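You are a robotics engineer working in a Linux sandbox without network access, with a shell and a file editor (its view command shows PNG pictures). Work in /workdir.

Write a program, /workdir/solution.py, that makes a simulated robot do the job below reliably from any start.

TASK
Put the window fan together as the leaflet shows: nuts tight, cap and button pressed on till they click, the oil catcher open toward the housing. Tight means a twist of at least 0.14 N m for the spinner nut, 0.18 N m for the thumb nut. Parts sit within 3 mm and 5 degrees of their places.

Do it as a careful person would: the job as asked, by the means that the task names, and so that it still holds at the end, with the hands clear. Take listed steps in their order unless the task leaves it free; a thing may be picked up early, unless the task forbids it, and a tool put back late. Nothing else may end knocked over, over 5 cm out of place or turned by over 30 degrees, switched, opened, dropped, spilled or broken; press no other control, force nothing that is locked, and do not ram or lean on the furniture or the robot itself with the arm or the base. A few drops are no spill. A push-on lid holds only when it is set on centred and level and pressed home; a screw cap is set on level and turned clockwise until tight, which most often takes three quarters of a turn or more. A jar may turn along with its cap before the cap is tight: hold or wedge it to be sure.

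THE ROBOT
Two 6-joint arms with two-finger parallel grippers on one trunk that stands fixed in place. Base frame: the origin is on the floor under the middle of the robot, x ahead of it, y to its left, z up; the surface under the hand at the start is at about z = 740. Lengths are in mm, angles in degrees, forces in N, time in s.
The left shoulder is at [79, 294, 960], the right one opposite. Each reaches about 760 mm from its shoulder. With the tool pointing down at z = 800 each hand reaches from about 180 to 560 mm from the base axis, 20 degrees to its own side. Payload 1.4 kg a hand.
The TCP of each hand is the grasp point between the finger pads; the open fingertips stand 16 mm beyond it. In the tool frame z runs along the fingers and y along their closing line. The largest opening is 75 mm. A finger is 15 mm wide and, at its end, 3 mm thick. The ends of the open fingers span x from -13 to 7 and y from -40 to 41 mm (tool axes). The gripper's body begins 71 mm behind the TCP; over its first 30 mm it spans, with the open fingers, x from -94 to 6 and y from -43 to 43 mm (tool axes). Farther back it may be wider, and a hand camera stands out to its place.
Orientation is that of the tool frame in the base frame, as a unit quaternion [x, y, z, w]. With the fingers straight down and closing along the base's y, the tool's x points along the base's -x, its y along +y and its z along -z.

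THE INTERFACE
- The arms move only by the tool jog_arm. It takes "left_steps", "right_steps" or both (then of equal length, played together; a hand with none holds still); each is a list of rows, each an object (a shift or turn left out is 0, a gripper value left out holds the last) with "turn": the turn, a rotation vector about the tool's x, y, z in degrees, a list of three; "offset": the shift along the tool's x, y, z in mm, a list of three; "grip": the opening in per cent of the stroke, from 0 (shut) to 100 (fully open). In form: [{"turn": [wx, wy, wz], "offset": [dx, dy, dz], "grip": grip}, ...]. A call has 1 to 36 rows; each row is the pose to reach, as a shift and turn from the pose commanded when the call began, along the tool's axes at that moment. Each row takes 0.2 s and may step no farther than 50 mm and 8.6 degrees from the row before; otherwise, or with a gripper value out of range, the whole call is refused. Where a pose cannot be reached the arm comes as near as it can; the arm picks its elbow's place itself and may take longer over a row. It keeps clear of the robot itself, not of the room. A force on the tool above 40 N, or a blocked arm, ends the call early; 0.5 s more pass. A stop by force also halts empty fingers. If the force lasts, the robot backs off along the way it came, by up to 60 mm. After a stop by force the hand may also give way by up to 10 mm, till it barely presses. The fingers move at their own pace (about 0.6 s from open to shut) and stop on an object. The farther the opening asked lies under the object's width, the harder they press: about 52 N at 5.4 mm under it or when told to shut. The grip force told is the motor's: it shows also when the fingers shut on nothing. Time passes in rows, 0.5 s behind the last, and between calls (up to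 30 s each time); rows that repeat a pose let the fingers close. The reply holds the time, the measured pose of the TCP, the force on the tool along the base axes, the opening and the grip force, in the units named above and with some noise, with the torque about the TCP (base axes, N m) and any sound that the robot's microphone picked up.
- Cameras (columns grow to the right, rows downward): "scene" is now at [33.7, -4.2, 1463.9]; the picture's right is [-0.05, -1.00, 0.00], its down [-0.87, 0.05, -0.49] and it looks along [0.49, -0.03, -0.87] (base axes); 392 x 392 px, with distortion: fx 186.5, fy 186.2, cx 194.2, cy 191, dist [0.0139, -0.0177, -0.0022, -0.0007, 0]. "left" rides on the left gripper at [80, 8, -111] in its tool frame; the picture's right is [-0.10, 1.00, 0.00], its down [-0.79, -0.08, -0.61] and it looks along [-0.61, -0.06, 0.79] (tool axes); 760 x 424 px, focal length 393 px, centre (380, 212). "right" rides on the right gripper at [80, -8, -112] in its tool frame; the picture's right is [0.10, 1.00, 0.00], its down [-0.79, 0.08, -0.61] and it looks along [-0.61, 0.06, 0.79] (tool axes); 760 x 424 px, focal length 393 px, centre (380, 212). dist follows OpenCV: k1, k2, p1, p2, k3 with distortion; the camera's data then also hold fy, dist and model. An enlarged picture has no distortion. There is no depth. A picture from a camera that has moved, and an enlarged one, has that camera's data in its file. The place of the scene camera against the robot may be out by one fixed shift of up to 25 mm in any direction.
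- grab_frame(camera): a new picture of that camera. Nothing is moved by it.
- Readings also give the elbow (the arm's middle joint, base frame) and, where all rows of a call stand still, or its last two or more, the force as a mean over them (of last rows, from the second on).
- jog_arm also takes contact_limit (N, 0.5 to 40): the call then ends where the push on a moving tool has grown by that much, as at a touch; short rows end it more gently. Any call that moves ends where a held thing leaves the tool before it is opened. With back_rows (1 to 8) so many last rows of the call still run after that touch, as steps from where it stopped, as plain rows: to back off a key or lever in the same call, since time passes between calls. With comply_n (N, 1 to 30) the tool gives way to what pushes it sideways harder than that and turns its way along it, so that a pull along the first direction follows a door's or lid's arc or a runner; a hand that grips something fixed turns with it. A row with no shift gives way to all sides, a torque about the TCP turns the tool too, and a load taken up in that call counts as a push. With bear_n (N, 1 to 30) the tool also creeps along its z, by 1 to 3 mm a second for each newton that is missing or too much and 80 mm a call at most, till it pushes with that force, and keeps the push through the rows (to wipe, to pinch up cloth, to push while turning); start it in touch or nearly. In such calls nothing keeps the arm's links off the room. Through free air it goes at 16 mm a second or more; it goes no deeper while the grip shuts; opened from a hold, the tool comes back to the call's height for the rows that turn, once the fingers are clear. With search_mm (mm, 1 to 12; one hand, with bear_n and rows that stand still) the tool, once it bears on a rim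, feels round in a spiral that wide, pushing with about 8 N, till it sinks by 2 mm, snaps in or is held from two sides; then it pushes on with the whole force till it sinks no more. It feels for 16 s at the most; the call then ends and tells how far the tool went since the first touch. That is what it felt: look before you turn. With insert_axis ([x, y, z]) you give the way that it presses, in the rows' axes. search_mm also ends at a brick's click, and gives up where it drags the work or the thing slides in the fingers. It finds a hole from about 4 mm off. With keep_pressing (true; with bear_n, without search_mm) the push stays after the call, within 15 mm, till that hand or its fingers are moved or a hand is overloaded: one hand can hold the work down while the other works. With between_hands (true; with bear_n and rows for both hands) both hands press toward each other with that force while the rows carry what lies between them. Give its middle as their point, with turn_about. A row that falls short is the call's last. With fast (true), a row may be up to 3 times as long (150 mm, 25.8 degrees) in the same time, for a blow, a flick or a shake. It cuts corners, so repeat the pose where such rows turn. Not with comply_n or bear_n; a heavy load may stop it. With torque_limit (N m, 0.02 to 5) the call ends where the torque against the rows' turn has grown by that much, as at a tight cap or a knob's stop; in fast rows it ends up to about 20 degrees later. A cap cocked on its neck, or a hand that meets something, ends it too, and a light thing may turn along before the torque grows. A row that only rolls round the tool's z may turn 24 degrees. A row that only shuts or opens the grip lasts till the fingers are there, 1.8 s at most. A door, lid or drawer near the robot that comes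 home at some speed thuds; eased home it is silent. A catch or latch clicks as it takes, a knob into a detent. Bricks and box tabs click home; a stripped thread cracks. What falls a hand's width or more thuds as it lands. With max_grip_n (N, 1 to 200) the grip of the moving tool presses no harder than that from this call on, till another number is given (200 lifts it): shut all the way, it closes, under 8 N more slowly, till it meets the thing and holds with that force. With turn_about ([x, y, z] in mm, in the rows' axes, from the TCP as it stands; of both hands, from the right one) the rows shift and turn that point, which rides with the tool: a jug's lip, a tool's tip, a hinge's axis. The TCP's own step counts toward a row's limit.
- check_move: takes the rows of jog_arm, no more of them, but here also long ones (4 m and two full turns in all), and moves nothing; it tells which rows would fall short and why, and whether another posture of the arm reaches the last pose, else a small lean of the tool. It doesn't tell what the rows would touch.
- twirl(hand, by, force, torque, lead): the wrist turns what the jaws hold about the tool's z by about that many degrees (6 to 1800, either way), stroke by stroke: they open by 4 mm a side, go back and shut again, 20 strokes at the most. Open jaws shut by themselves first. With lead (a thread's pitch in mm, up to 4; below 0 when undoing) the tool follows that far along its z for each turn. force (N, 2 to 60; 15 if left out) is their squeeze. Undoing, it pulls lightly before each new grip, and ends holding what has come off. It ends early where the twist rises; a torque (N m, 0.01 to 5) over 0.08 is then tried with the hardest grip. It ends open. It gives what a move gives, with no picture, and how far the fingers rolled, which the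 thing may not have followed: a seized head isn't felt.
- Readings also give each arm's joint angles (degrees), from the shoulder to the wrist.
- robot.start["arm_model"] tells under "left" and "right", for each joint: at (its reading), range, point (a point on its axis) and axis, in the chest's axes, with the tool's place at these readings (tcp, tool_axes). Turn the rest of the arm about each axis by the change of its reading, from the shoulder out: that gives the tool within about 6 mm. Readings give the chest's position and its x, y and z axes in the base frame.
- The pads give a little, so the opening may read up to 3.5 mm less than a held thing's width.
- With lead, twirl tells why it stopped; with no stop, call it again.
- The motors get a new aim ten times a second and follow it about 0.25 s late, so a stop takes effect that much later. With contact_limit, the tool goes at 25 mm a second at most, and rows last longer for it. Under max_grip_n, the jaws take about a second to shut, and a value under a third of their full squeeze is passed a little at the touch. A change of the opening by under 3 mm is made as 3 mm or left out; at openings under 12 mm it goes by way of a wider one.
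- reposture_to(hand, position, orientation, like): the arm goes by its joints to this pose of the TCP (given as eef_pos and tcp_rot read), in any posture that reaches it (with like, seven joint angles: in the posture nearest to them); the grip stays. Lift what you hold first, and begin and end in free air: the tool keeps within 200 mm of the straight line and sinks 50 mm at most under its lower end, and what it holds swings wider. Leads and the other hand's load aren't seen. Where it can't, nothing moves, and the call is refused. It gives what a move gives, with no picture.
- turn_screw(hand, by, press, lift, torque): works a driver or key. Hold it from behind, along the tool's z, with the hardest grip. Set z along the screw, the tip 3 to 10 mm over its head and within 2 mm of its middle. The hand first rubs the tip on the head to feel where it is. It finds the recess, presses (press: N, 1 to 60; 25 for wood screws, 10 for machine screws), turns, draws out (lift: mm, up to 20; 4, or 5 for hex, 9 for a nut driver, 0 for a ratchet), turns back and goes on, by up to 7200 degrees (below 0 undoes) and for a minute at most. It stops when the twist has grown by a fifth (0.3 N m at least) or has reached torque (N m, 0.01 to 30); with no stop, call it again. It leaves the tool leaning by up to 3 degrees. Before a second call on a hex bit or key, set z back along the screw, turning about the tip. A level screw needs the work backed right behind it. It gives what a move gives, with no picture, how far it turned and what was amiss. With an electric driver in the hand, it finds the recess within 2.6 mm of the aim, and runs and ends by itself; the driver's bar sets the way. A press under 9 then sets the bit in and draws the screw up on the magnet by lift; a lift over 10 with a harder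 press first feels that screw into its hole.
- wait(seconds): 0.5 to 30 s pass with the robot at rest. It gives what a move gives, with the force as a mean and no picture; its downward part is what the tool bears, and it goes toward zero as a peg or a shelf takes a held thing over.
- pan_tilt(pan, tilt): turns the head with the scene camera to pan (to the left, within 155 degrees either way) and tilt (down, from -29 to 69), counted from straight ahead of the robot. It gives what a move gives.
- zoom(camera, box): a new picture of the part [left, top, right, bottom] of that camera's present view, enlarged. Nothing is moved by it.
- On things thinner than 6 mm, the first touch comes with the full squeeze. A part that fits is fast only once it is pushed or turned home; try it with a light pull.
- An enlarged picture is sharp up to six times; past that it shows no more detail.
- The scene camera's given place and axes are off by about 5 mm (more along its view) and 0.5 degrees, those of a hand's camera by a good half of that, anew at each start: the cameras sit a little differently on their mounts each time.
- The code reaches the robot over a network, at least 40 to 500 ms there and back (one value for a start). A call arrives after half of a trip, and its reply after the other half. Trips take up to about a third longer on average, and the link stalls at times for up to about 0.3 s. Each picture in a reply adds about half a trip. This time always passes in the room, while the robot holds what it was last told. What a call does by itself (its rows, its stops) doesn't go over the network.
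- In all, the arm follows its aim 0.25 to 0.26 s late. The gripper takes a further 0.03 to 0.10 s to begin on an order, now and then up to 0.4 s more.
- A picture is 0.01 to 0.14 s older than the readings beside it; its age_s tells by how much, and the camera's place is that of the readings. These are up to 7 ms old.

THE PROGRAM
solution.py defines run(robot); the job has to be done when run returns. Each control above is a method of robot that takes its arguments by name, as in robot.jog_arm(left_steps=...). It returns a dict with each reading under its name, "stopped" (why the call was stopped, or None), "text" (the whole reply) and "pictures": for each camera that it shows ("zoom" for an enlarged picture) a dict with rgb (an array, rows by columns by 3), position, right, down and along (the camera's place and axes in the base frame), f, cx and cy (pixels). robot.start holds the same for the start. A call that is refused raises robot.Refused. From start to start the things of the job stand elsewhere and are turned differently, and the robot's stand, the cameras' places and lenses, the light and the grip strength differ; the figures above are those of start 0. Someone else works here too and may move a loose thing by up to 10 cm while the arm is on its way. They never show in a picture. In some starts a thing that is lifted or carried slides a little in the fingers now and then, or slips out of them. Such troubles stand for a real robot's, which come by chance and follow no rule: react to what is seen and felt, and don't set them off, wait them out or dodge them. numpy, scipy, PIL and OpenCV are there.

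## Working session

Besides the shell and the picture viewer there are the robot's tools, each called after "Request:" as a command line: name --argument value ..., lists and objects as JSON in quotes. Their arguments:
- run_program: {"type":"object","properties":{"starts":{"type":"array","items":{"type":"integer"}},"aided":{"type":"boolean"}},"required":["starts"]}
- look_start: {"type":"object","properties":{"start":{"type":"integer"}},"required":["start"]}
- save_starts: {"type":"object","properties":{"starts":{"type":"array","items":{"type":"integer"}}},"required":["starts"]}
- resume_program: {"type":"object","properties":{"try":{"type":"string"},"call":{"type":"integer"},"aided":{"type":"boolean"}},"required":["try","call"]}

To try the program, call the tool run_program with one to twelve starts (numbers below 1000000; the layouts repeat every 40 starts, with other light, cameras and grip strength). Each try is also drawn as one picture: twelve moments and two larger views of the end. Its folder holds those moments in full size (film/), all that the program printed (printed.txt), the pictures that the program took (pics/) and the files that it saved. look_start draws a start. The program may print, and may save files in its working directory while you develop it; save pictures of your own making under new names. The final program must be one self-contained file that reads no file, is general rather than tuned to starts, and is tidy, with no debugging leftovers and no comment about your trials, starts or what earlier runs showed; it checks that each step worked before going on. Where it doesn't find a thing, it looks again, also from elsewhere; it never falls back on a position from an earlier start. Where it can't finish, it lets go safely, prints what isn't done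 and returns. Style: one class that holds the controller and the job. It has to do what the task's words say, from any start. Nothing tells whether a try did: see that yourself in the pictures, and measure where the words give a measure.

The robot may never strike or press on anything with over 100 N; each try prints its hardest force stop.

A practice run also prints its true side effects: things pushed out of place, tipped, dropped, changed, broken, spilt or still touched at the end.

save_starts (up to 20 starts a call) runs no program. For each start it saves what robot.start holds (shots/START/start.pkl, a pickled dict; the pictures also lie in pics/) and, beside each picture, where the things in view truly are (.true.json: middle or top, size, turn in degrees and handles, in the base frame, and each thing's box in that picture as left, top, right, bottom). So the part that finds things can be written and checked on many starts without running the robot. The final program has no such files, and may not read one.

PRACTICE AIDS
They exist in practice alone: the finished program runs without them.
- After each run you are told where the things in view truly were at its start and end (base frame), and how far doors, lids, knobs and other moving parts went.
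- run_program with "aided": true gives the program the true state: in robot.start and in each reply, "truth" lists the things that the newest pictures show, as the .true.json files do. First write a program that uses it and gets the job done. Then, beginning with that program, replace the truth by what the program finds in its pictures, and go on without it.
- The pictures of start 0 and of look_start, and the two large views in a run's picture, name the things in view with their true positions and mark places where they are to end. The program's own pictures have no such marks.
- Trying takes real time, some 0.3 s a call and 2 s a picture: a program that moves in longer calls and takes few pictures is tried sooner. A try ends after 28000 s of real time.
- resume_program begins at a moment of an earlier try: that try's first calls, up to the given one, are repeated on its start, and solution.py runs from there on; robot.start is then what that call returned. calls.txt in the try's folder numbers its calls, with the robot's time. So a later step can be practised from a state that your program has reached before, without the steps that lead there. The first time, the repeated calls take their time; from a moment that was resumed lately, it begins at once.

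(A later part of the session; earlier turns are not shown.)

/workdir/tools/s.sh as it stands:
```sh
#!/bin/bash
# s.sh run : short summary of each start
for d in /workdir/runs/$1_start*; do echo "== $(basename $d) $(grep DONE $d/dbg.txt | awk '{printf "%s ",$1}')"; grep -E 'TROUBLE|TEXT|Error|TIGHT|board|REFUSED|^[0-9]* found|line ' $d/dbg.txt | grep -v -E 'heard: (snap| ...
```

```bash
cd /workdir && tools/s.sh 017 200 400 | head -300
```

```text
== 017_start10 241 276 304 340 484 517 643 796 825 860 896 
20 found grease ring 0.14 [726.1 200.4 775.4] tilt 6 dir 3 yaw -3.4 | err [-0.5 2.1 0.4] tilt 7 yaw 179.0
62 TEXT ['stopped in row 3 (right hand): the held thing left the tool; the commanded pose is now the measured one']
80 found grease ring 0.19 [726.3 200.6 775.6] tilt 7 dir -0 yaw -4.0 | err [-0.4 2.3 0.6] tilt 7 yaw 179.0
122 found grease ring 0.18 [726.2 200.5 775.4] tilt 6 dir 3 yaw -3.4 | err [-0.4 2.3 0.4] tilt 7 yaw 179.0
130 TEXT ['stopped in row 4 (right hand): the held thing left the tool; the commanded pose is now the measured one']
148 found grease ring 0.18 [726.3 200.6 775.6] tilt 7 dir -0 yaw -4.0 | err [-0.3 2.3 0.6] tilt 7 yaw 179.0
171 found grease ring 0.18 [726. 200.5 775.5] tilt 7 dir 2 yaw -3.5 | err [-0.6 2.3 0.5] tilt 7 yaw 179.0
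258 TIGHT travel -4.43 [13.92 16.2 ]
352 TEXT ['stopped in row 6 (right hand): the held thing left the tool; the commanded pose is now the measured one']
354 TROUBLE the arm was stopped on its way
899 END T[0,0,0]/0 T[1,-1,0]/0 T[1,-1,0]/0 T[-1,0,0]/0 T[0,0,0]/0 T[0,1,0]/0 T[-1,-1,-1]/0 T[0,1,-1]/0 T[0,1,0]/0 T[0,0,0]/0 T[-1,0,0]/0 
== 017_start11 228 258 290 323 466 491 682 868 896 949 985 
988 END T[0,0,0]/0 T[0,0,0]/0 T[2,-1,0]/0 T[0,0,0]/0 T[0,0,0]/0 T[1,0,0]/0 T[0,2,-1]/0 T[1,0,-1]/0 T[1,0,0]/0 T[1,0,0]/0 T[1,0,0]/0 
== 017_start15 196 237 271 317 448 552 731 883 910 975 
464 board [-10.09 17.69 -5.08]
487 board [-22.82 -11.48 -2.4 ]
510 board [-31.59 11.09 -8.03]
850 TEXT ['stopped in row 9 (right hand): the held thing left the tool; the commanded pose is now the measured one']
934 TROUBLE the hand doesn't get to its place
982 TROUBLE it isn't where it was
995 found speed button 0.18 [ 341.8 -418.5 752.2] tilt 88 dir -52 yaw -55.9 | err [-4.1 -1.3 0.2] tilt 90 yaw -46.0
999 TROUBLE it isn't where it was
1012 found speed button 0.05 [ 341.8 -418.4 752.2] tilt 88 dir -53 yaw -57.2 | err [-4.1 -1.3 0.2] tilt 90 yaw -46.0
1016 TROUBLE it isn't where it was
1029 found speed button 0.00 NONE
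1032 found speed button 0.00 NONE
1042 TROUBLE no hand can take it as it lies
1055 found speed button 0.00 NONE
1058 found speed button 0.00 NONE
1086 TROUBLE it isn't clear how it lies
1105 TROUBLE the fingers missed it
1110 END T[0,1,0]/0 T[0,-1,0]/0 T[0,2,0]/0 T[0,0,0]/0 T[0,0,0]/0 T[1,0,0]/0 T[0,1,-1]/0 T[0,0,-1]/0 T[1,0,0]/0 T[1,-1,0]/0 T[-2,-281,-34]/90 
== 017_start17 173 204 236 265 403 429 603 717 746 794 846 
850 END T[-1,0,0]/0 T[-1,0,0]/0 T[-2,1,0]/0 T[-1,0,0]/0 T[-1,1,0]/0 T[0,0,0]/0 T[0,-1,-1]/0 T[-2,1,-1]/0 T[0,0,0]/0 T[1,0,0]/0 T[-1,1,0]/0 
== 017_start19 
34 TROUBLE a hand's camera doesn't find the housing
57 TROUBLE a hand's camera doesn't find the housing
68 TROUBLE a hand's camera doesn't find the housing
79 TROUBLE a hand's camera doesn't find the housing
90 TROUBLE a hand's camera doesn't find the housing
101 TROUBLE a hand's camera doesn't find the housing
102 END T[-298,341,-26]/0 T[30,314,-20]/0 T[-120,213,-28]/0 T[77,170,-50]/0 T[-211,-364,-72]/0 T[14,-248,-57]/0 T[-247,-434,-97]/0 T[-71,-281,-97]/0 T[-246,-180,-120]/0 T[-56,293,0]/0 T[-105,-231,-36]/0 
== 017_start3 182 213 255 284 429 459 645 772 804 928 961 
140 TROUBLE it isn't where it was
832 TEXT ['stopped in row 6 (left hand): the held thing left the tool; the commanded pose is now the measured one']
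834 TROUBLE the arm was stopped on its way
889 TROUBLE the hand doesn't get to its place
964 END T[0,0,0]/0 T[-1,0,0]/0 T[-1,1,0]/0 T[0,0,0]/0 T[0,0,0]/0 T[1,0,0]/0 T[1,0,-1]/0 T[-1,0,-1]/0 T[1,0,0]/0 T[1,0,0]/90 T[0,1,0]/0 
== 017_start4 171 202 238 267 427 455 660 806 834 883 912 
643 TEXT ['stopped in row 10 (left hand): the held thing left the tool; the commanded pose is now the measured one']
916 END T[0,0,0]/0 T[0,0,0]/0 T[-2,1,0]/0 T[0,-1,0]/0 T[0,0,0]/0 T[1,-1,0]/0 T[1,-1,-1]/0 T[-1,0,-1]/0 T[1,-1,0]/0 T[2,0,0]/0 T[0,0,0]/0 
== 017_start6 176 211 243 277 421 450 638 776 810 841 873 
877 END T[-1,1,0]/0 T[-1,0,0]/0 T[1,0,0]/0 T[-1,0,0]/0 T[0,0,0]/0 T[-1,1,0]/0 T[0,1,-1]/0 T[-1,0,-1]/0 T[-1,1,0]/0 T[0,0,0]/0 T[0,1,0]/0 
== 017_start7 251 277 303 334 445 479 609 779 804 860 934 
60 TEXT ['stopped in row 5 (right hand): the held thing left the tool; the commanded pose is now the measured one']
87 TEXT ['stopped in row 5 (right hand): the held thing left the tool; the commanded pose is now the measured one']
116 TEXT ['stopped in row 4 (right hand): the held thing left the tool; the commanded pose is now the measured one']
590 TEXT ['stopped in row 9 (right hand): the held thing left the tool; the commanded pose is now the measured one']
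937 END T[0,1,0]/0 T[-1,0,0]/0 T[-1,1,0]/0 T[0,0,0]/0 T[0,0,0]/0 T[1,1,0]/0 T[0,-1,-1]/0 T[0,1,-1]/0 T[1,1,0]/0 T[1,0,0]/0 T[0,1,0]/0 
== 017_start9 161 222 249 278 420 442 600 737 762 812 839 
723 TEXT ['stopped in row 5 (right hand): the held thing left the tool; the commanded pose is now the measured one']
842 END T[0,0,0]/0 T[0,0,0]/0 T[0,1,0]/0 T[0,0,0]/0 T[0,0,0]/0 T[1,0,0]/0 T[0,1,-1]/0 T[0,-1,-1]/0 T[1,0,0]/0 T[0,0,0]/0 T[0,-1,0]/0 
```

```bash
cd /workdir && wc -l src/*.py dev/*.py && cat src/a_geo.py src/b_shape.py src/c_things.py
```

```text
   183 src/a_geo.py
   156 src/b_shape.py
   189 src/c_things.py
   232 src/d_vision.py
   225 src/e_arm.py
   376 src/f_look.py
   109 src/g_plan.py
   369 src/h_work.py
    97 src/i_job.py
    30 dev/base0.py
    19 dev/base1.py
    57 dev/dbg.py
    39 dev/e1.py
    24 dev/e2.py
    37 dev/e3.py
    28 dev/e4.py
    19 dev/e5.py
    15 dev/e6.py
    28 dev/e7.py
    11 dev/lib.py
     5 dev/main.py
    39 dev/t1.py
    38 dev/t2.py
    33 dev/t3.py
    92 dev/vis0.py
  2450 total
"""Puts the window fan together as its leaflet shows."""
import contextlib
import functools
import itertools
import re
from types import SimpleNamespace as Record

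import cv2
import numpy as np
from scipy.optimize import least_squares
from scipy.spatial import ConvexHull
from scipy.spatial.transform import Rotation

# ---------------------------------------------------------------- poses (4 x 4, mm and degrees)

UP = np.array([0.0, 0.0, 1.0])


def unit(v):
    v = np.asarray(v, float)
    return v / np.maximum(np.linalg.norm(v, axis=-1, keepdims=True), 1e-9)


def pose(position=(0, 0, 0), axes=None):
    T = np.eye(4)
    T[:3, 3] = position
    if axes is not None:
        T[:3, :3] = axes
    return T


def shift(x=0.0, y=0.0, z=0.0):
    return pose((x, y, z))


def turn(x=0.0, y=0.0, z=0.0):
    return pose(axes=cv2.Rodrigues(np.radians(np.array([x, y, z], float)))[0])


def inverse(T):
    return pose(-T[:3, :3].T @ T[:3, 3], T[:3, :3].T)


def carry(T, points):
    return np.asarray(points, float) @ T[:3, :3].T + T[:3, 3]


def from_six(v):
    """The pose of a shift and a rotation vector."""
    return pose(v[:3], turn(*v[3:])[:3, :3])


def to_six(T):
    return np.r_[T[:3, 3], Rotation.from_matrix(T[:3, :3]).as_rotvec(degrees=True)]


def heading(v):
    return np.degrees(np.arctan2(v[1], v[0]))


def angle(a, b):
    return np.degrees(np.arccos(np.clip(unit(a) @ unit(b), -1, 1)))


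def wrap(a, period=360.0):
    return (a + period / 2) % period - period / 2


def swing(a, b):
    """The shortest turn that takes direction a to direction b."""
    axis = np.cross(a, b)
    if np.linalg.norm(axis) < 1e-9:
        axis = np.cross(a, (0.6, 0.8, 0.01))
    return turn(*unit(axis) * angle(a, b))


def about(point, T):
    """The turn T, made about a point."""
    return pose(point) @ T @ pose(-np.asarray(point, float))


def between(A, B, part):
    return A @ from_six(to_six(inverse(A) @ B) * part)


def tool_down(yaw=0.0, tilt=0.0):
    """The tool pointing down, the backs of its fingers toward `yaw`, their tips swung that way by `tilt`."""
    return turn(z=yaw) @ turn(y=180 - tilt)


def grid(*axes):
    return np.array(list(itertools.product(*axes)), float)


def shifts(offsets):
    T = np.tile(np.eye(4), (len(offsets), 1, 1))
    T[:, :3, 3] = offsets
    return T


# ---------------------------------------------------------------- the arms' geometry

SIDE = {"left": 1.0, "right": -1.0}
JOINT_LOW = np.array([-140.0, -88.0, 22.0, -88.0, -88.0, -118.0])
JOINT_HIGH = np.array([140.0, 118.0, 175.0, 88.0, 88.0, 118.0])
UPPER_ARM, FOREARM, FOREARM_CRANK, WRIST_LINK = 264.0, 245.0, 60.0, 73.9
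TCP_FROM_WRIST = np.array([44.0, 0.0, 166.3])
JOINT_AXES = (2, 1, 1, 1, 0, 2)
LINKS = ((20.0, 0, 0), (0, 0, UPPER_ARM), (-FOREARM_CRANK, 0, FOREARM), (0, 0, WRIST_LINK), (0, 0, 0), TCP_FROM_WRIST)
LINK_WEIGHTS = ((1, 12.2, (0, 0, 130)), (2, 8.3, (-54, 0, 120)), (3, 4.5, (0, 0, 55)), (4, 3.4, (0, 0, 10)),
                (5, 5.9, (0, 0, 75)))
JOINT_GIVE = np.array([0.05, 0.05, 0.04, 0.33, 0.3, 0.3])  # degrees per N m, not seen by the readings
SERVO_GIVE = np.degrees(1 / np.array([80.0, 80.0, 80.0, 10.0, 10.0, 10.0]))  # degrees per N m, reading against command
FRICTION_LAG = np.array([0.2, 0.6, 0.4, 0.45, 0.3, 0.3])
BACKLASH = np.array([0.18, 0.04, 0.0, 0.0, 0.08, 0.06])
CAMERA_MOUNT = {"left": (80.043, 7.837, -111.769, -28.408, -31.356, 91.723),
                "right": (79.978, -7.769, -111.949, -30.552, -27.691, 81.102)}
# An arm's errors: the zero of each joint, the pose of its base, the pose of its camera.
ERROR_SPREAD = np.array([0.5, 0.6, 0.6, 3.0, 1.5, 3.0, 15, 15, 15, 0.5, 0.5, 0.1, 2.5, 2.5, 2.5, 0.3, 0.3, 0.3])
USUAL_ERRORS = np.r_[np.zeros(10), -1.0, np.zeros(7)]


def arm_base(hand):
    return np.array([60.0, 300.0 * SIDE[hand], 960.0])


def arm_frames(hand, joints):
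    """The frames of the six joints and, last, of the tool."""
    T, frames = pose(arm_base(hand)), []
    for value, axis, link in zip(joints, JOINT_AXES, LINKS):
        T = T @ turn(*np.eye(3)[axis] * value)
        frames.append(T)
        T = T @ pose(link)
    return frames + [T]


def arm_joints(hand, T):
    """The joint angles for tool poses (... x 4 x 4), and the degrees left to the nearest limit."""
    R = T[..., :3, :3]
    wrist = T[..., :3, 3] - R @ TCP_FROM_WRIST - arm_base(hand)
    pan = np.arctan2(wrist[..., 1], wrist[..., 0])
    out = np.cos(pan)[..., None] * R[..., 0, :] + np.sin(pan)[..., None] * R[..., 1, :]
    across = np.cos(pan)[..., None] * R[..., 1, :] - np.sin(pan)[..., None] * R[..., 0, :]
    pitch = np.arctan2(out[..., 2], R[..., 2, 2]) % (2 * np.pi)
    yaw = -np.arcsin(np.clip(across[..., 2], -1, 1))
    roll = np.arctan2(across[..., 0], across[..., 1])
    reach = np.hypot(wrist[..., 0], wrist[..., 1]) - LINKS[0][0] - WRIST_LINK * np.sin(pitch)
    rise = wrist[..., 2] - WRIST_LINK * np.cos(pitch)
    fore = np.hypot(FOREARM, FOREARM_CRANK)
    cosine = (reach ** 2 + rise ** 2 - UPPER_ARM ** 2 - fore ** 2) / (2 * UPPER_ARM * fore)
    bend = np.arccos(np.clip(cosine, -1, 1))
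    shoulder = np.arctan2(reach, rise) - np.arctan2(fore * np.sin(bend), UPPER_ARM + fore * np.cos(bend))
    elbow = bend + np.arctan2(FOREARM_CRANK, FOREARM)
    joints = np.degrees(np.stack([pan, shoulder, elbow, pitch - shoulder - elbow, yaw, roll], -1))
    spare = np.minimum(joints - JOINT_LOW, JOINT_HIGH - joints).min(-1)
    return joints, spare - 100 * np.maximum(cosine - 1, 0)


def jacobian(frames, point):
    """Turns a force (N) at a point and a torque (N m) into the joints' torques."""
    axes = np.array([T[:3, axis] for T, axis in zip(frames, JOINT_AXES)])
    return np.c_[np.cross(axes, point - np.array(frames[:6])[:, :3, 3]) / 1000, axes]


def sag(hand, joints):
    """How far the arm's weight bends its joints beyond their readings."""
    frames = arm_frames(hand, joints)
    return JOINT_GIVE * sum(-weight * jacobian(frames, carry(frames[link], middle))[:, 2] * (np.arange(6) <= link)
                            for link, weight, middle in LINK_WEIGHTS)


def base_error(hand, errors):
    return about(arm_base(hand), from_six(errors[6:12]))


def true_tool(hand, bent_joints, errors):
    return base_error(hand, errors) @ arm_frames(hand, bent_joints + errors[:6])[-1]


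def true_mount(hand, errors):
    return from_six(CAMERA_MOUNT[hand]) @ from_six(errors[12:18])


# ---------------------------------------------------------------- shapes


def hull(points, grow=0.0):
    """The half-spaces of the convex hull of some points."""
    planes = np.unique(ConvexHull(np.asarray(points, float)).equations.round(4), axis=0)
    planes[:, 3] -= grow
    return planes


def circle(radius, z, count=24):
    a = np.arange(count) * 2 * np.pi / count
    return np.c_[radius * np.cos(a), radius * np.sin(a), np.full(count, float(z))]


def corners(low, high):
    return grid(*zip(low, high))


def samples(a, b, spacing):
    count = max(1, int(np.linalg.norm(np.subtract(b, a)) / spacing + 0.37))
    return np.add(a, np.outer((np.arange(count) + 0.5) / count, np.subtract(b, a)))


def new_shape(spacing=4.0):
    """A rigid thing: samples of its edges, and the convex solids that it is made of.

    A row of `edges` holds a point, its tangent, the normals of its two faces, its rounding and its weight.
    A row of `limbs` holds a point on an axis along z, and the radius and the normal's slope there.
    """
    return Record(spacing=spacing, edges=np.zeros((0, 14)), limbs=np.zeros((0, 5)), solids=[])


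def add_solid(shape, points, hollow=None, shrink=0.4):
    """A convex body, perhaps with a convex hollow. It is kept a little small, not to hide its own edges."""
    points = np.asarray(points, float)
    middle = (points.min(0) + points.max(0)) / 2
    shape.solids.append(Record(points=points, planes=hull(points, -shrink), middle=middle,
                               hollow=None if hollow is None else hull(hollow, shrink),
                               radius=np.linalg.norm(points - middle, axis=1).max()))
    return shape


def add_edge(shape, points, tangent, one, other, rounding, weight):
    tangent, one, other = (np.broadcast_to(v, points.shape) for v in (tangent, one, other))
    core = points - rounding * (one + other) / (1 + (one * other).sum(1, keepdims=True))
    shape.edges = np.r_[shape.edges, np.c_[core, tangent, one, other, np.tile((rounding, weight), (len(points), 1))]]


def add_line(shape, a, b, one=UP, other=UP, rounding=0.0, weight=1.0):
    add_edge(shape, samples(a, b, shape.spacing), unit(np.subtract(b, a)), one, other, rounding, weight)


def add_box(shape, low, high, rounding=0.0, recess=None, foot=1.0):
    """A box; `recess` is the low and high corner of a hollow in its top, `foot` the weight of its lowest edges."""
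    bounds, axes = np.array([low, high], float), np.eye(3)
    for along, i, j in itertools.product(range(3), (0, 1), (0, 1)):
        u, v = (along + 1) % 3, (along + 2) % 3
        ends = bounds + np.outer((rounding, -rounding), axes[along])
        ends[:, u], ends[:, v] = bounds[i, u], bounds[j, v]
        add_line(shape, *ends, axes[u] * (2 * i - 1), axes[v] * (2 * j - 1), rounding, foot if ends[1, 2] == low[2] else 1.0)
    for along, i in itertools.product((0, 1), (0, 1)) if recess else ():
        ends = np.array(recess, float)
        ends[:, 1 - along], ends[:, 2] = ends[i, 1 - along], high[2]
        add_line(shape, *ends, UP, axes[1 - along] * (1 - 2 * i))
    return add_solid(shape, corners(low, high), recess and corners(*recess), 0.3 + 0.3 * rounding)


def add_lathe(shape, profile, at=(0.0, 0.0), bore=None, solid=True):
    """A round body. The profile runs from its foot outward, up and inward: (radius, z[, rounding[, weight]])."""
    at = np.r_[at, 0.0]
    rows = np.array([tuple(p) + (0.0, 1.0)[len(p) - 2:] for p in profile])
    runs = unit(np.diff(rows[:, :2], axis=0))
    normals = np.c_[runs[:, 1], -runs[:, 0]]
    for (radius, z, rounding, weight), one, other in zip(rows[1:-1], normals, normals[1:]):
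        out = circle(1.0, 0.0, max(12, int(2 * np.pi * radius / shape.spacing)))
        add_edge(shape, at + radius * out + z * UP, np.cross(UP, out), one[0] * out + one[1] * UP,
                 other[0] * out + other[1] * UP, rounding, weight)
    for a, b, run, normal in zip(rows, rows[1:], runs, normals):
        if normal[0] > 0.5:
            for radius, z in samples(a[:2] + a[2] * run, b[:2] - b[2] * run, shape.spacing):
                shape.limbs = np.r_[shape.limbs, [[at[0], at[1], z, radius, normal[1] / normal[0]]]]
    if solid:
        body = np.concatenate([at + circle(r - 0.3 * k, z, 32) for r, z, k, _ in rows])
        hollow = bore and at + np.r_[circle(bore * 1.005, -50, 32), circle(bore * 1.005, 200, 32)]
        add_solid(shape, body, hollow, 0.3 + 0.2 * rows[:, 2].max())
    return shape


def ray_span(planes, eye, rays):
    """From where to where, in parts of their length, rays run inside some half-spaces."""
    slope = rays @ planes[:, :3].T
    t = -(planes[:, :3] @ eye + planes[:, 3]) / np.where(np.abs(slope) < 1e-9, 1e-9, slope)
    return np.where(slope <= -1e-9, t, 0).max(1).clip(0, 1), np.where(slope > -1e-9, t, 1).min(1).clip(0, 1)


def hidden(shape, eye, points):
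    """Which points the shape hides from the eye."""
    rays = points - eye
    ways, found = unit(rays), np.zeros(len(points), bool)
    for solid in shape.solids:
        sight = solid.middle - eye
        near = ~found & (sight @ sight - (ways @ sight) ** 2 < solid.radius ** 2)
        if near.any():
            first, last = ray_span(solid.planes, eye, rays[near])
            hit = first < last
            if solid.hollow is not None:
                a, b = ray_span(solid.hollow, eye, rays[near])
                hit &= (a > first) | (b < last)
            found[near] = hit
    return found


def outline(shape, eye):
    """What shows from the eye: points, their tangents and their weights."""
    core, tangent, one, other = (shape.edges[:, k:k + 3] for k in (0, 3, 6, 9))
    rounding, weight = shape.edges[:, 12], shape.edges[:, 13]
    middle, sight = unit(one + other), eye - core
    facing = ((sight * one).sum(1) > rounding).astype(int) + ((sight * other).sum(1) > rounding)
    out = unit(np.cross(tangent, sight))
    out *= np.sign((out * middle).sum(1, keepdims=True))
    found = [(core + rounding[:, None] * np.where((facing == 1)[:, None], out, middle), tangent,
              weight * (facing > 0) / np.where(facing == 1, 1.0, 1.0 + 2 * rounding ** 2))]
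    axis, radius, slope = shape.limbs[:, :3], shape.limbs[:, 3], shape.limbs[:, 4]
    sight = eye - axis
    cosine = (radius - slope * sight[:, 2]) / np.maximum(np.hypot(sight[:, 0], sight[:, 1]), 1e-6)
    for side in (-1, 1):
        a = np.arctan2(sight[:, 1], sight[:, 0]) + side * np.arccos(cosine.clip(-1, 1))
        out = np.c_[np.cos(a), np.sin(a), np.zeros(len(a))]
        found.append((axis + radius[:, None] * out, unit(UP - slope[:, None] * out), np.abs(cosine) < 1))
    points, tangent, weight = (np.concatenate(column) for column in zip(*found))
    weight = weight * np.sqrt(1.0001 - (tangent * unit(points - eye)).sum(1) ** 2)
    keep = weight > 0.02
    keep[keep] = ~hidden(shape, eye, points[keep])
    return points[keep], tangent[keep], weight[keep]


def clearance(poses, balls, things, enough=15.0):
    """For each pose, about how far some balls (x, y, z, radius) that ride on it keep from the table and the things."""
    points = np.einsum("nij,bj->nbi", poses[:, :3, :3], balls[:, :3]) + poses[:, None, :3, 3]
    gaps = np.minimum(points[..., 2] - TABLE, enough + balls[:, 3])
    span = (np.linalg.norm(balls[:, :3], axis=1) + balls[:, 3]).max() + enough
    for thing in things:
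        local = None
        for solid in thing.shape.solids:
            if np.linalg.norm(poses[:, :3, 3] - carry(thing.pose, solid.middle), axis=1).min(initial=1e9) > span + solid.radius:
                continue
            local = carry(inverse(thing.pose), points) if local is None else local
            near = (np.abs(local - solid.middle) - (solid.points.max(0) - solid.middle)).max(-1) < gaps
            gap = (local[near] @ solid.planes[:, :3].T + solid.planes[:, 3]).max(-1)
            if solid.hollow is not None:
                gap = np.maximum(gap, -(local[near] @ solid.hollow[:, :3].T + solid.hollow[:, 3]).max(-1))
            gaps[near] = np.minimum(gaps[near], gap - 0.4)
    return (gaps - balls[:, 3]).min(1)


# ---------------------------------------------------------------- the gripper and the fan

TABLE, BOARD_TOP = 740.0, 750.0
BOARD_HALF, BOARD_GYRATION = np.array([165.0, 140.0]), 130.0
WASHER_REST = np.array([110.0, -105.0, 18.0])  # the top of a boss on a board
STUDS = ((-82.8, 82.8), (82.8, -82.8))
BUTTON_PIN = (35.0, -129.0)
BORE, HOUSING_TOP, FEET = 80.8, 60.0, 5.0
BLUE = (-0.17, -0.48, -0.53, 0.35, 0.15, 0.15)
STROKE, SHUT = 75.0, 3.0
PAD_POINT = np.array([0.5, 0.0, 10.0])
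# A finger's edge as its camera sees it; y counts from the face of the pad.
FINGER_EDGE = np.array([(7, 21, -45), (7, 7.2, -12.1), (6.3, 2.8, 15.7), (6.3, 0, 15.7), (-4.1, 0, 15.7), (-9.8, -0.4, 8),
                        (-21.3, 0.2, -3), (-33, 0.9, -17), (-45, 1.6, -31)])


@functools.cache
def gripper_shape(opening, solid=True):
    shape, seen_from = new_shape(2.0), unit((0.6, 0, -0.8))
    for side in (1, -1):
        edge, root, back = ((np.array(p) + (0, opening / 2, 0)) * (1, side, 1) for p in (
            FINGER_EDGE, [(7, 0, -63), (7, 27, -63), (-75, 0, -63)], [(-4.1, 2.8, 15.7), (7, 0, -12.1), (-33, 7.2, -17)]))
        for a, b in zip(edge, edge[1:]):
            add_line(shape, a, b, seen_from, seen_from, weight=3.0 if a[2] == b[2] else 1.0)
        add_solid(shape, np.r_[edge[1:8], back], shrink=-0.8)
        add_solid(shape, np.r_[edge[[0, 1, 7, 8]], back[1:], root], shrink=-0.8)
    add_solid(shape, corners((-94, -62, -240), (8, 62, -60)), shrink=-1.0)
    shape.solids = shape.solids if solid else []
    return shape


def gripper_balls(opening):
    """Balls that fill the fingers, the gripper's body, its camera and the wrist."""
    tip, heel = (5.2, 1.4, 14.5, 1.4), (-3.5, 1.4, 14.5, 1.4)
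    rods = [(tip, tip), (heel, heel), (tip, heel), (tip, (3.6, 3.6, -12, 3.6)), ((3.6, 3.6, -12, 3.6), (-4, 13, -56, 12)),
            (heel, (-26, 3.6, -13, 3.6)), ((-26, 3.6, -13, 3.6), (-66, 10, -62, 10)), ((0, 1.6, 12, 1.6), (-35, 11, -58, 11))]
    finger = np.concatenate([samples(a, b, 0.8 * (a[3] + b[3])) for a, b in rods]) + (0, opening / 2, 0, 0)
    camera = carry(shift(80, 0, -112) @ turn(y=-37.7), grid((-11, 11), (-21, -7, 7, 21), (-12, 12)))
    return np.r_[finger, finger * (1, -1, 1, 1), grid((-80, -55, -30, -5), (-33, -11, 11, 33), (-72,), (14,)),
                 grid((-91,), range(-40, 41, 10), (-58,), (5,)), grid((-44,), (0,), (-115, -160, -200, -240), (45,)),
                 grid((20, 45), (0,), (-108,), (15,)), grid((80,), (-8, 8), (-112,), (14,)), np.c_[camera, np.full(len(camera), 3)]]


def free_run(tool, way, thing):
    """How far the shut fingers go along a way till they meet a thing."""
    return np.argmax(clearance(shifts(np.outer(range(60), way)) @ tool, gripper_balls(SHUT), [thing]) < 0)


def housing_shape():
    shape = add_box(new_shape(4.0), (-105, -105, 0), (105, 105, HOUSING_TOP), 1.0, foot=0.3)
    shape.solids[0].hollow = hull(np.r_[circle(BORE + 0.5, 6.3, 48), circle(BORE + 0.5, 200, 48)], 0.5)
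    add_lathe(shape, [(100, HOUSING_TOP), (BORE, HOUSING_TOP, 1.0), (BORE, 6.3, 0, 0.2), (0, 6.3)], solid=False)
    add_lathe(shape, [(29.7, 5), (29.7, 19, 2.0), (0, 19)])
    add_box(shape, (13, -146.7, 0), (56.8, -100, 30), 2.0, foot=0.3)
    add_box(shape, (-70.2, -137.1, 0), (-9.7, -100, 26.8), 0.5, ((-66.9, -133.8, 3), (-13, -90, 60)), foot=0.3)
    for side in (-1, 1):
        for y, half in ((26.1, 70.4), (52.2, 48.3)):
            for end in (-half, half):
                add_line(shape, (end, side * y - 9, 6), (end, side * y + 9, 6), weight=0.3)
    add_solid(shape, corners((-90, -90, -FEET), (90, 90, 0)))
    shape.spacing = 1.5
    add_lathe(shape, [(3.9, 19), (3.9, 81.3, 1.0), (0, 81.3)])
    add_lathe(shape, [(3, 30), (3, 40.6, 0.7), (0, 40.6)], BUTTON_PIN)
    for at in STUDS:
        add_lathe(shape, [(8, HOUSING_TOP), (8, 98, 0.5), (0, 98)], at)
        add_lathe(shape, [(2.8, 98), (2.8, 114.4, 0.7), (0, 114.4)], at)
    return shape


def guard_shape():
    shape = add_lathe(new_shape(4.0), [(0, 0), (96.2, 0, 0, 0.5), (96.2, 40), (92.2, 40), (92.2, 37)])
    for a, side in itertools.product(range(0, 360, 45), (-2, 2)):
        add_line(shape, *carry(turn(z=a), [(30, side, 40), (88, side, 40)]), weight=0.3)
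    shape.spacing = 1.2
    add_lathe(shape, [(20, 40), (20, 52, 0.5), (0, 52)])
    add_lathe(shape, [(3.9, 52), (3.9, 60, 0.7), (0, 60)])
    for at in STUDS:
        add_lathe(shape, [(0, 36), (12, 36), (12, 40), (4.3, 40), (4.3, 36)], at, bore=4.3)
        out = unit(np.r_[at, 0])
        for side in (np.cross(UP, out), np.cross(out, UP)):
            for z, face in ((36, -UP), (40, UP)):
                add_line(shape, 97 * out + 7.6 * side + z * UP, 107 * out + 7.6 * side + z * UP, face, side)
        add_solid(shape, carry(turn(z=heading(out)), corners((95, -7.6, 36), (110, 7.6, 40))))
    return shape


def round_shape(spacing, *profiles, bore=None):
    shape = new_shape(spacing)
    for profile in profiles:
        add_lathe(shape, profile, bore=bore)
    return shape


def bush(radius, height):
    return [(4.5, 2), (4.5, 1, 0, 0.3), (5.5, 0), (radius, 0), (radius, height), (5.5, height, 0, 0.5), (4.5, height - 1, 0, 0.5), (4.5, 2)]


def wheel_shape():
    shape = round_shape(1.5, bush(19.95, 30), bore=5.5)
    return add_solid(shape, np.r_[circle(70, 2), circle(70, 17)], np.r_[circle(20, -9), circle(20, 40)])


def kind(name, shape, colour, seat, width, grips, turns=36, fastening=None, engage=0.0, band=None, weight=0.1):
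    """A part of the fan.

    colour: brightness and two hues against the table's, then their spreads. seat: its pose on the housing.
    width, grips: what the fingers close on, and where. turns: in how many ways it looks the same about its axis.
    engage: how far over its seat it first meets the housing. band: of a large part, the radii by which it is known.
    """
    body = np.concatenate([solid.points for solid in shape.solids])
    radius = np.hypot(*shape.solids[0 if turns == 2 else -1].points[:, :2].T).max()
    face = np.concatenate([circle(r, 0) for r in (np.linspace(*band, 4) * 0.95 if band else np.linspace(0.4, 0.7, 4) * radius)])
    return Record(name=name, shape=shape, colour=np.reshape(colour, (2, 3)), seat=seat, width=width, grips=np.array(grips, float),
                  turns=turns, fastening=fastening, engage=engage, band=band, weight=weight, body=body, pose=None, placed=False,
                  middle=UP * body[:, 2].max() / 2, radius=radius, face=face, done=False, sure=False, last=None, doubts=[],
                  reversible=name in ("brass spacer", "red washer"))


def on_axis(*heights):
    return grid((0,), (0,), heights)


def fan_housing():
    housing = kind("housing", housing_shape(), (0.38, 0.02, 0.07, 0.1, 0.05, 0.05), np.eye(4), 0, (), turns=1, band=(83, 110))
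    housing.radius = 105.0
    return housing


def fan_parts():
    """The parts in the leaflet's order."""
    ring = round_shape(3.0, [(76.4, 30), (76.4, 0), (78, 0), (80, 36)], [(79.8, 40), (79.8, 52), (76.4, 52), (76.4, 40)],
                       [(80, 36), (89, 36), (89, 38), (80, 41)], bore=76.4)
    spinner = round_shape(1.2, [(4, 5), (4, 0), (15.85, 0), (15.85, 16.2), (11.3, 22.2, 0, 0.3), (0.5, 26, 0, 0), (0, 26)])
    thumb_nut = round_shape(1.0, [(3.2, 2), (3.6, 0), (8, 0), (8, 4)],
                            [(8, 4), (13.1, 4), (13.1, 16), (4.2, 16, 0, 0.5), (3.2, 15), (3.2, 5)], bore=4.2)
    cap = round_shape(1.2, [(3.5, 5), (3.5, 0), (16.72, 0), (16.72, 10.7, 0.5), (8, 12.6, 0, 0), (0, 13)])
    button = round_shape(1.0, [(3.5, 5), (3.5, 0), (12.2, 0), (12.2, 17.9), (10.06, 20), (0, 20)])
    catcher = add_box(new_shape(2.0), (-25, -25, 0), (25, 25, 26), 2.8, ((-22, -22, 3), (22, 22, 40)))
    return [
        kind("brass spacer", round_shape(1.0, bush(11, 12), bore=5.5), (-0.35, 0.24, 1.0, 0.3, 0.08, 0.22), shift(z=20.5), 22,
             on_axis(8, 10, 12), engage=61, weight=0.35),
        kind("grease ring", ring, (-0.35, -0.01, -0.02, 0.17, 0.05, 0.05), shift(z=25), 3.5,
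             grid((0,), (-78.1, 78.1), (48, 51)), engage=35, band=(78, 94), weight=0.9),
        kind("fan wheel", wheel_shape(), BLUE, shift(z=32.5), 40, on_axis(24, 27), engage=49, band=(8, 68), weight=0.6),
        kind("red washer", round_shape(1.0, bush(13, 5), bore=5.5), (-0.42, 0.86, 0.6, 0.3, 0.2, 0.2), shift(z=62.5), 26,
             on_axis(6, 8), engage=19),
        kind("spinner nut", spinner, (0.38, 0, -0.01, 0.14, 0.07, 0.08), shift(z=67.5), 31, on_axis(9, 11, 13), fastening=0.14, engage=14),
        kind("fan guard", guard_shape(), (0.28, 0.02, 0.07, 0.14, 0.05, 0.06), shift(z=62), 40, on_axis(48, 50), turns=2,
             engage=16, band=(25, 95), weight=1.2),
        *(kind("thumb nut", thumb_nut, (-1.05, 0, -0.03, 0.3, 0.08, 0.1), shift(*at, 102), 26, on_axis(9, 11, 13), fastening=0.18,
               engage=12) for at in STUDS),
        kind("guard cap", cap, BLUE, shift(z=115), 34, on_axis(8, 10), fastening="click", engage=7),
        kind("oil catcher", catcher, (-0.2, 0.33, 1.03, 0.4, 0.1, 0.24), shift(-40, -132.4, 30) @ turn(x=-90), 50,
             grid((-11, 0, 11), (0,), (13,)), turns=4, engage=24),
        kind("speed button", button, (-0.3, -0.02, -0.04, 0.18, 0.04, 0.05), shift(*BUTTON_PIN, 31), 24.5, on_axis(9, 11, 13),
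             fastening="click", engage=11),
    ]


def board_pushes():
    """Pushes on a board's edge under which a finger doesn't slide: the point, the way, the length and the board's move."""
    for out, along, slant in itertools.product(circle(1, 0, 4), np.linspace(-0.85, 0.85, 7), range(-45, 46, 15)):
        point, way = np.r_[BOARD_HALF, 0] * (out + along * np.cross(UP, out)), carry(turn(z=slant), -out)
        lever = np.cross(UP, point) / BOARD_GYRATION
        force = np.linalg.solve(np.eye(3) + np.outer(lever, lever), way)
        for length in range(20, 81, 15) if angle(force, -out) < 28 else ():
            yield point, way, length, pose(length * force) @ turn(z=np.degrees(length * lever @ force / BOARD_GYRATION))


def like(part, T, model):
    """Of the poses in which a part looks as in T, the one that is turned most like `model`."""
    twist = heading(T[:3, :3].T @ model[:3, 1]) - 90
    return T @ turn(z=twist if part.turns > 4 else twist - wrap(twist, 360 / part.turns))


def grasps_of(part):
    """Tool poses in a part's frame, by grip point, tilt, turn under which the part sits the same, and other turn."""
    yaws = np.array([turn(z=a) for a in range(0, 360, 10)])
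    yaws = yaws[None, ::9] if part.turns == 4 else yaws.reshape(part.turns, -1, 4, 4)
    tilts = np.array([tool_down(0, tilt) @ pose(-PAD_POINT) for tilt in range(-180, 180, 5)])
    return yaws @ (shifts(part.grips)[:, None] @ tilts)[:, :, None, None]


def way_off(tools):
    """The upward direction in which open fingers leave what lies between them."""
    closing = tools[..., :3, 1]
    return unit(UP - closing * closing[..., 2:])
```

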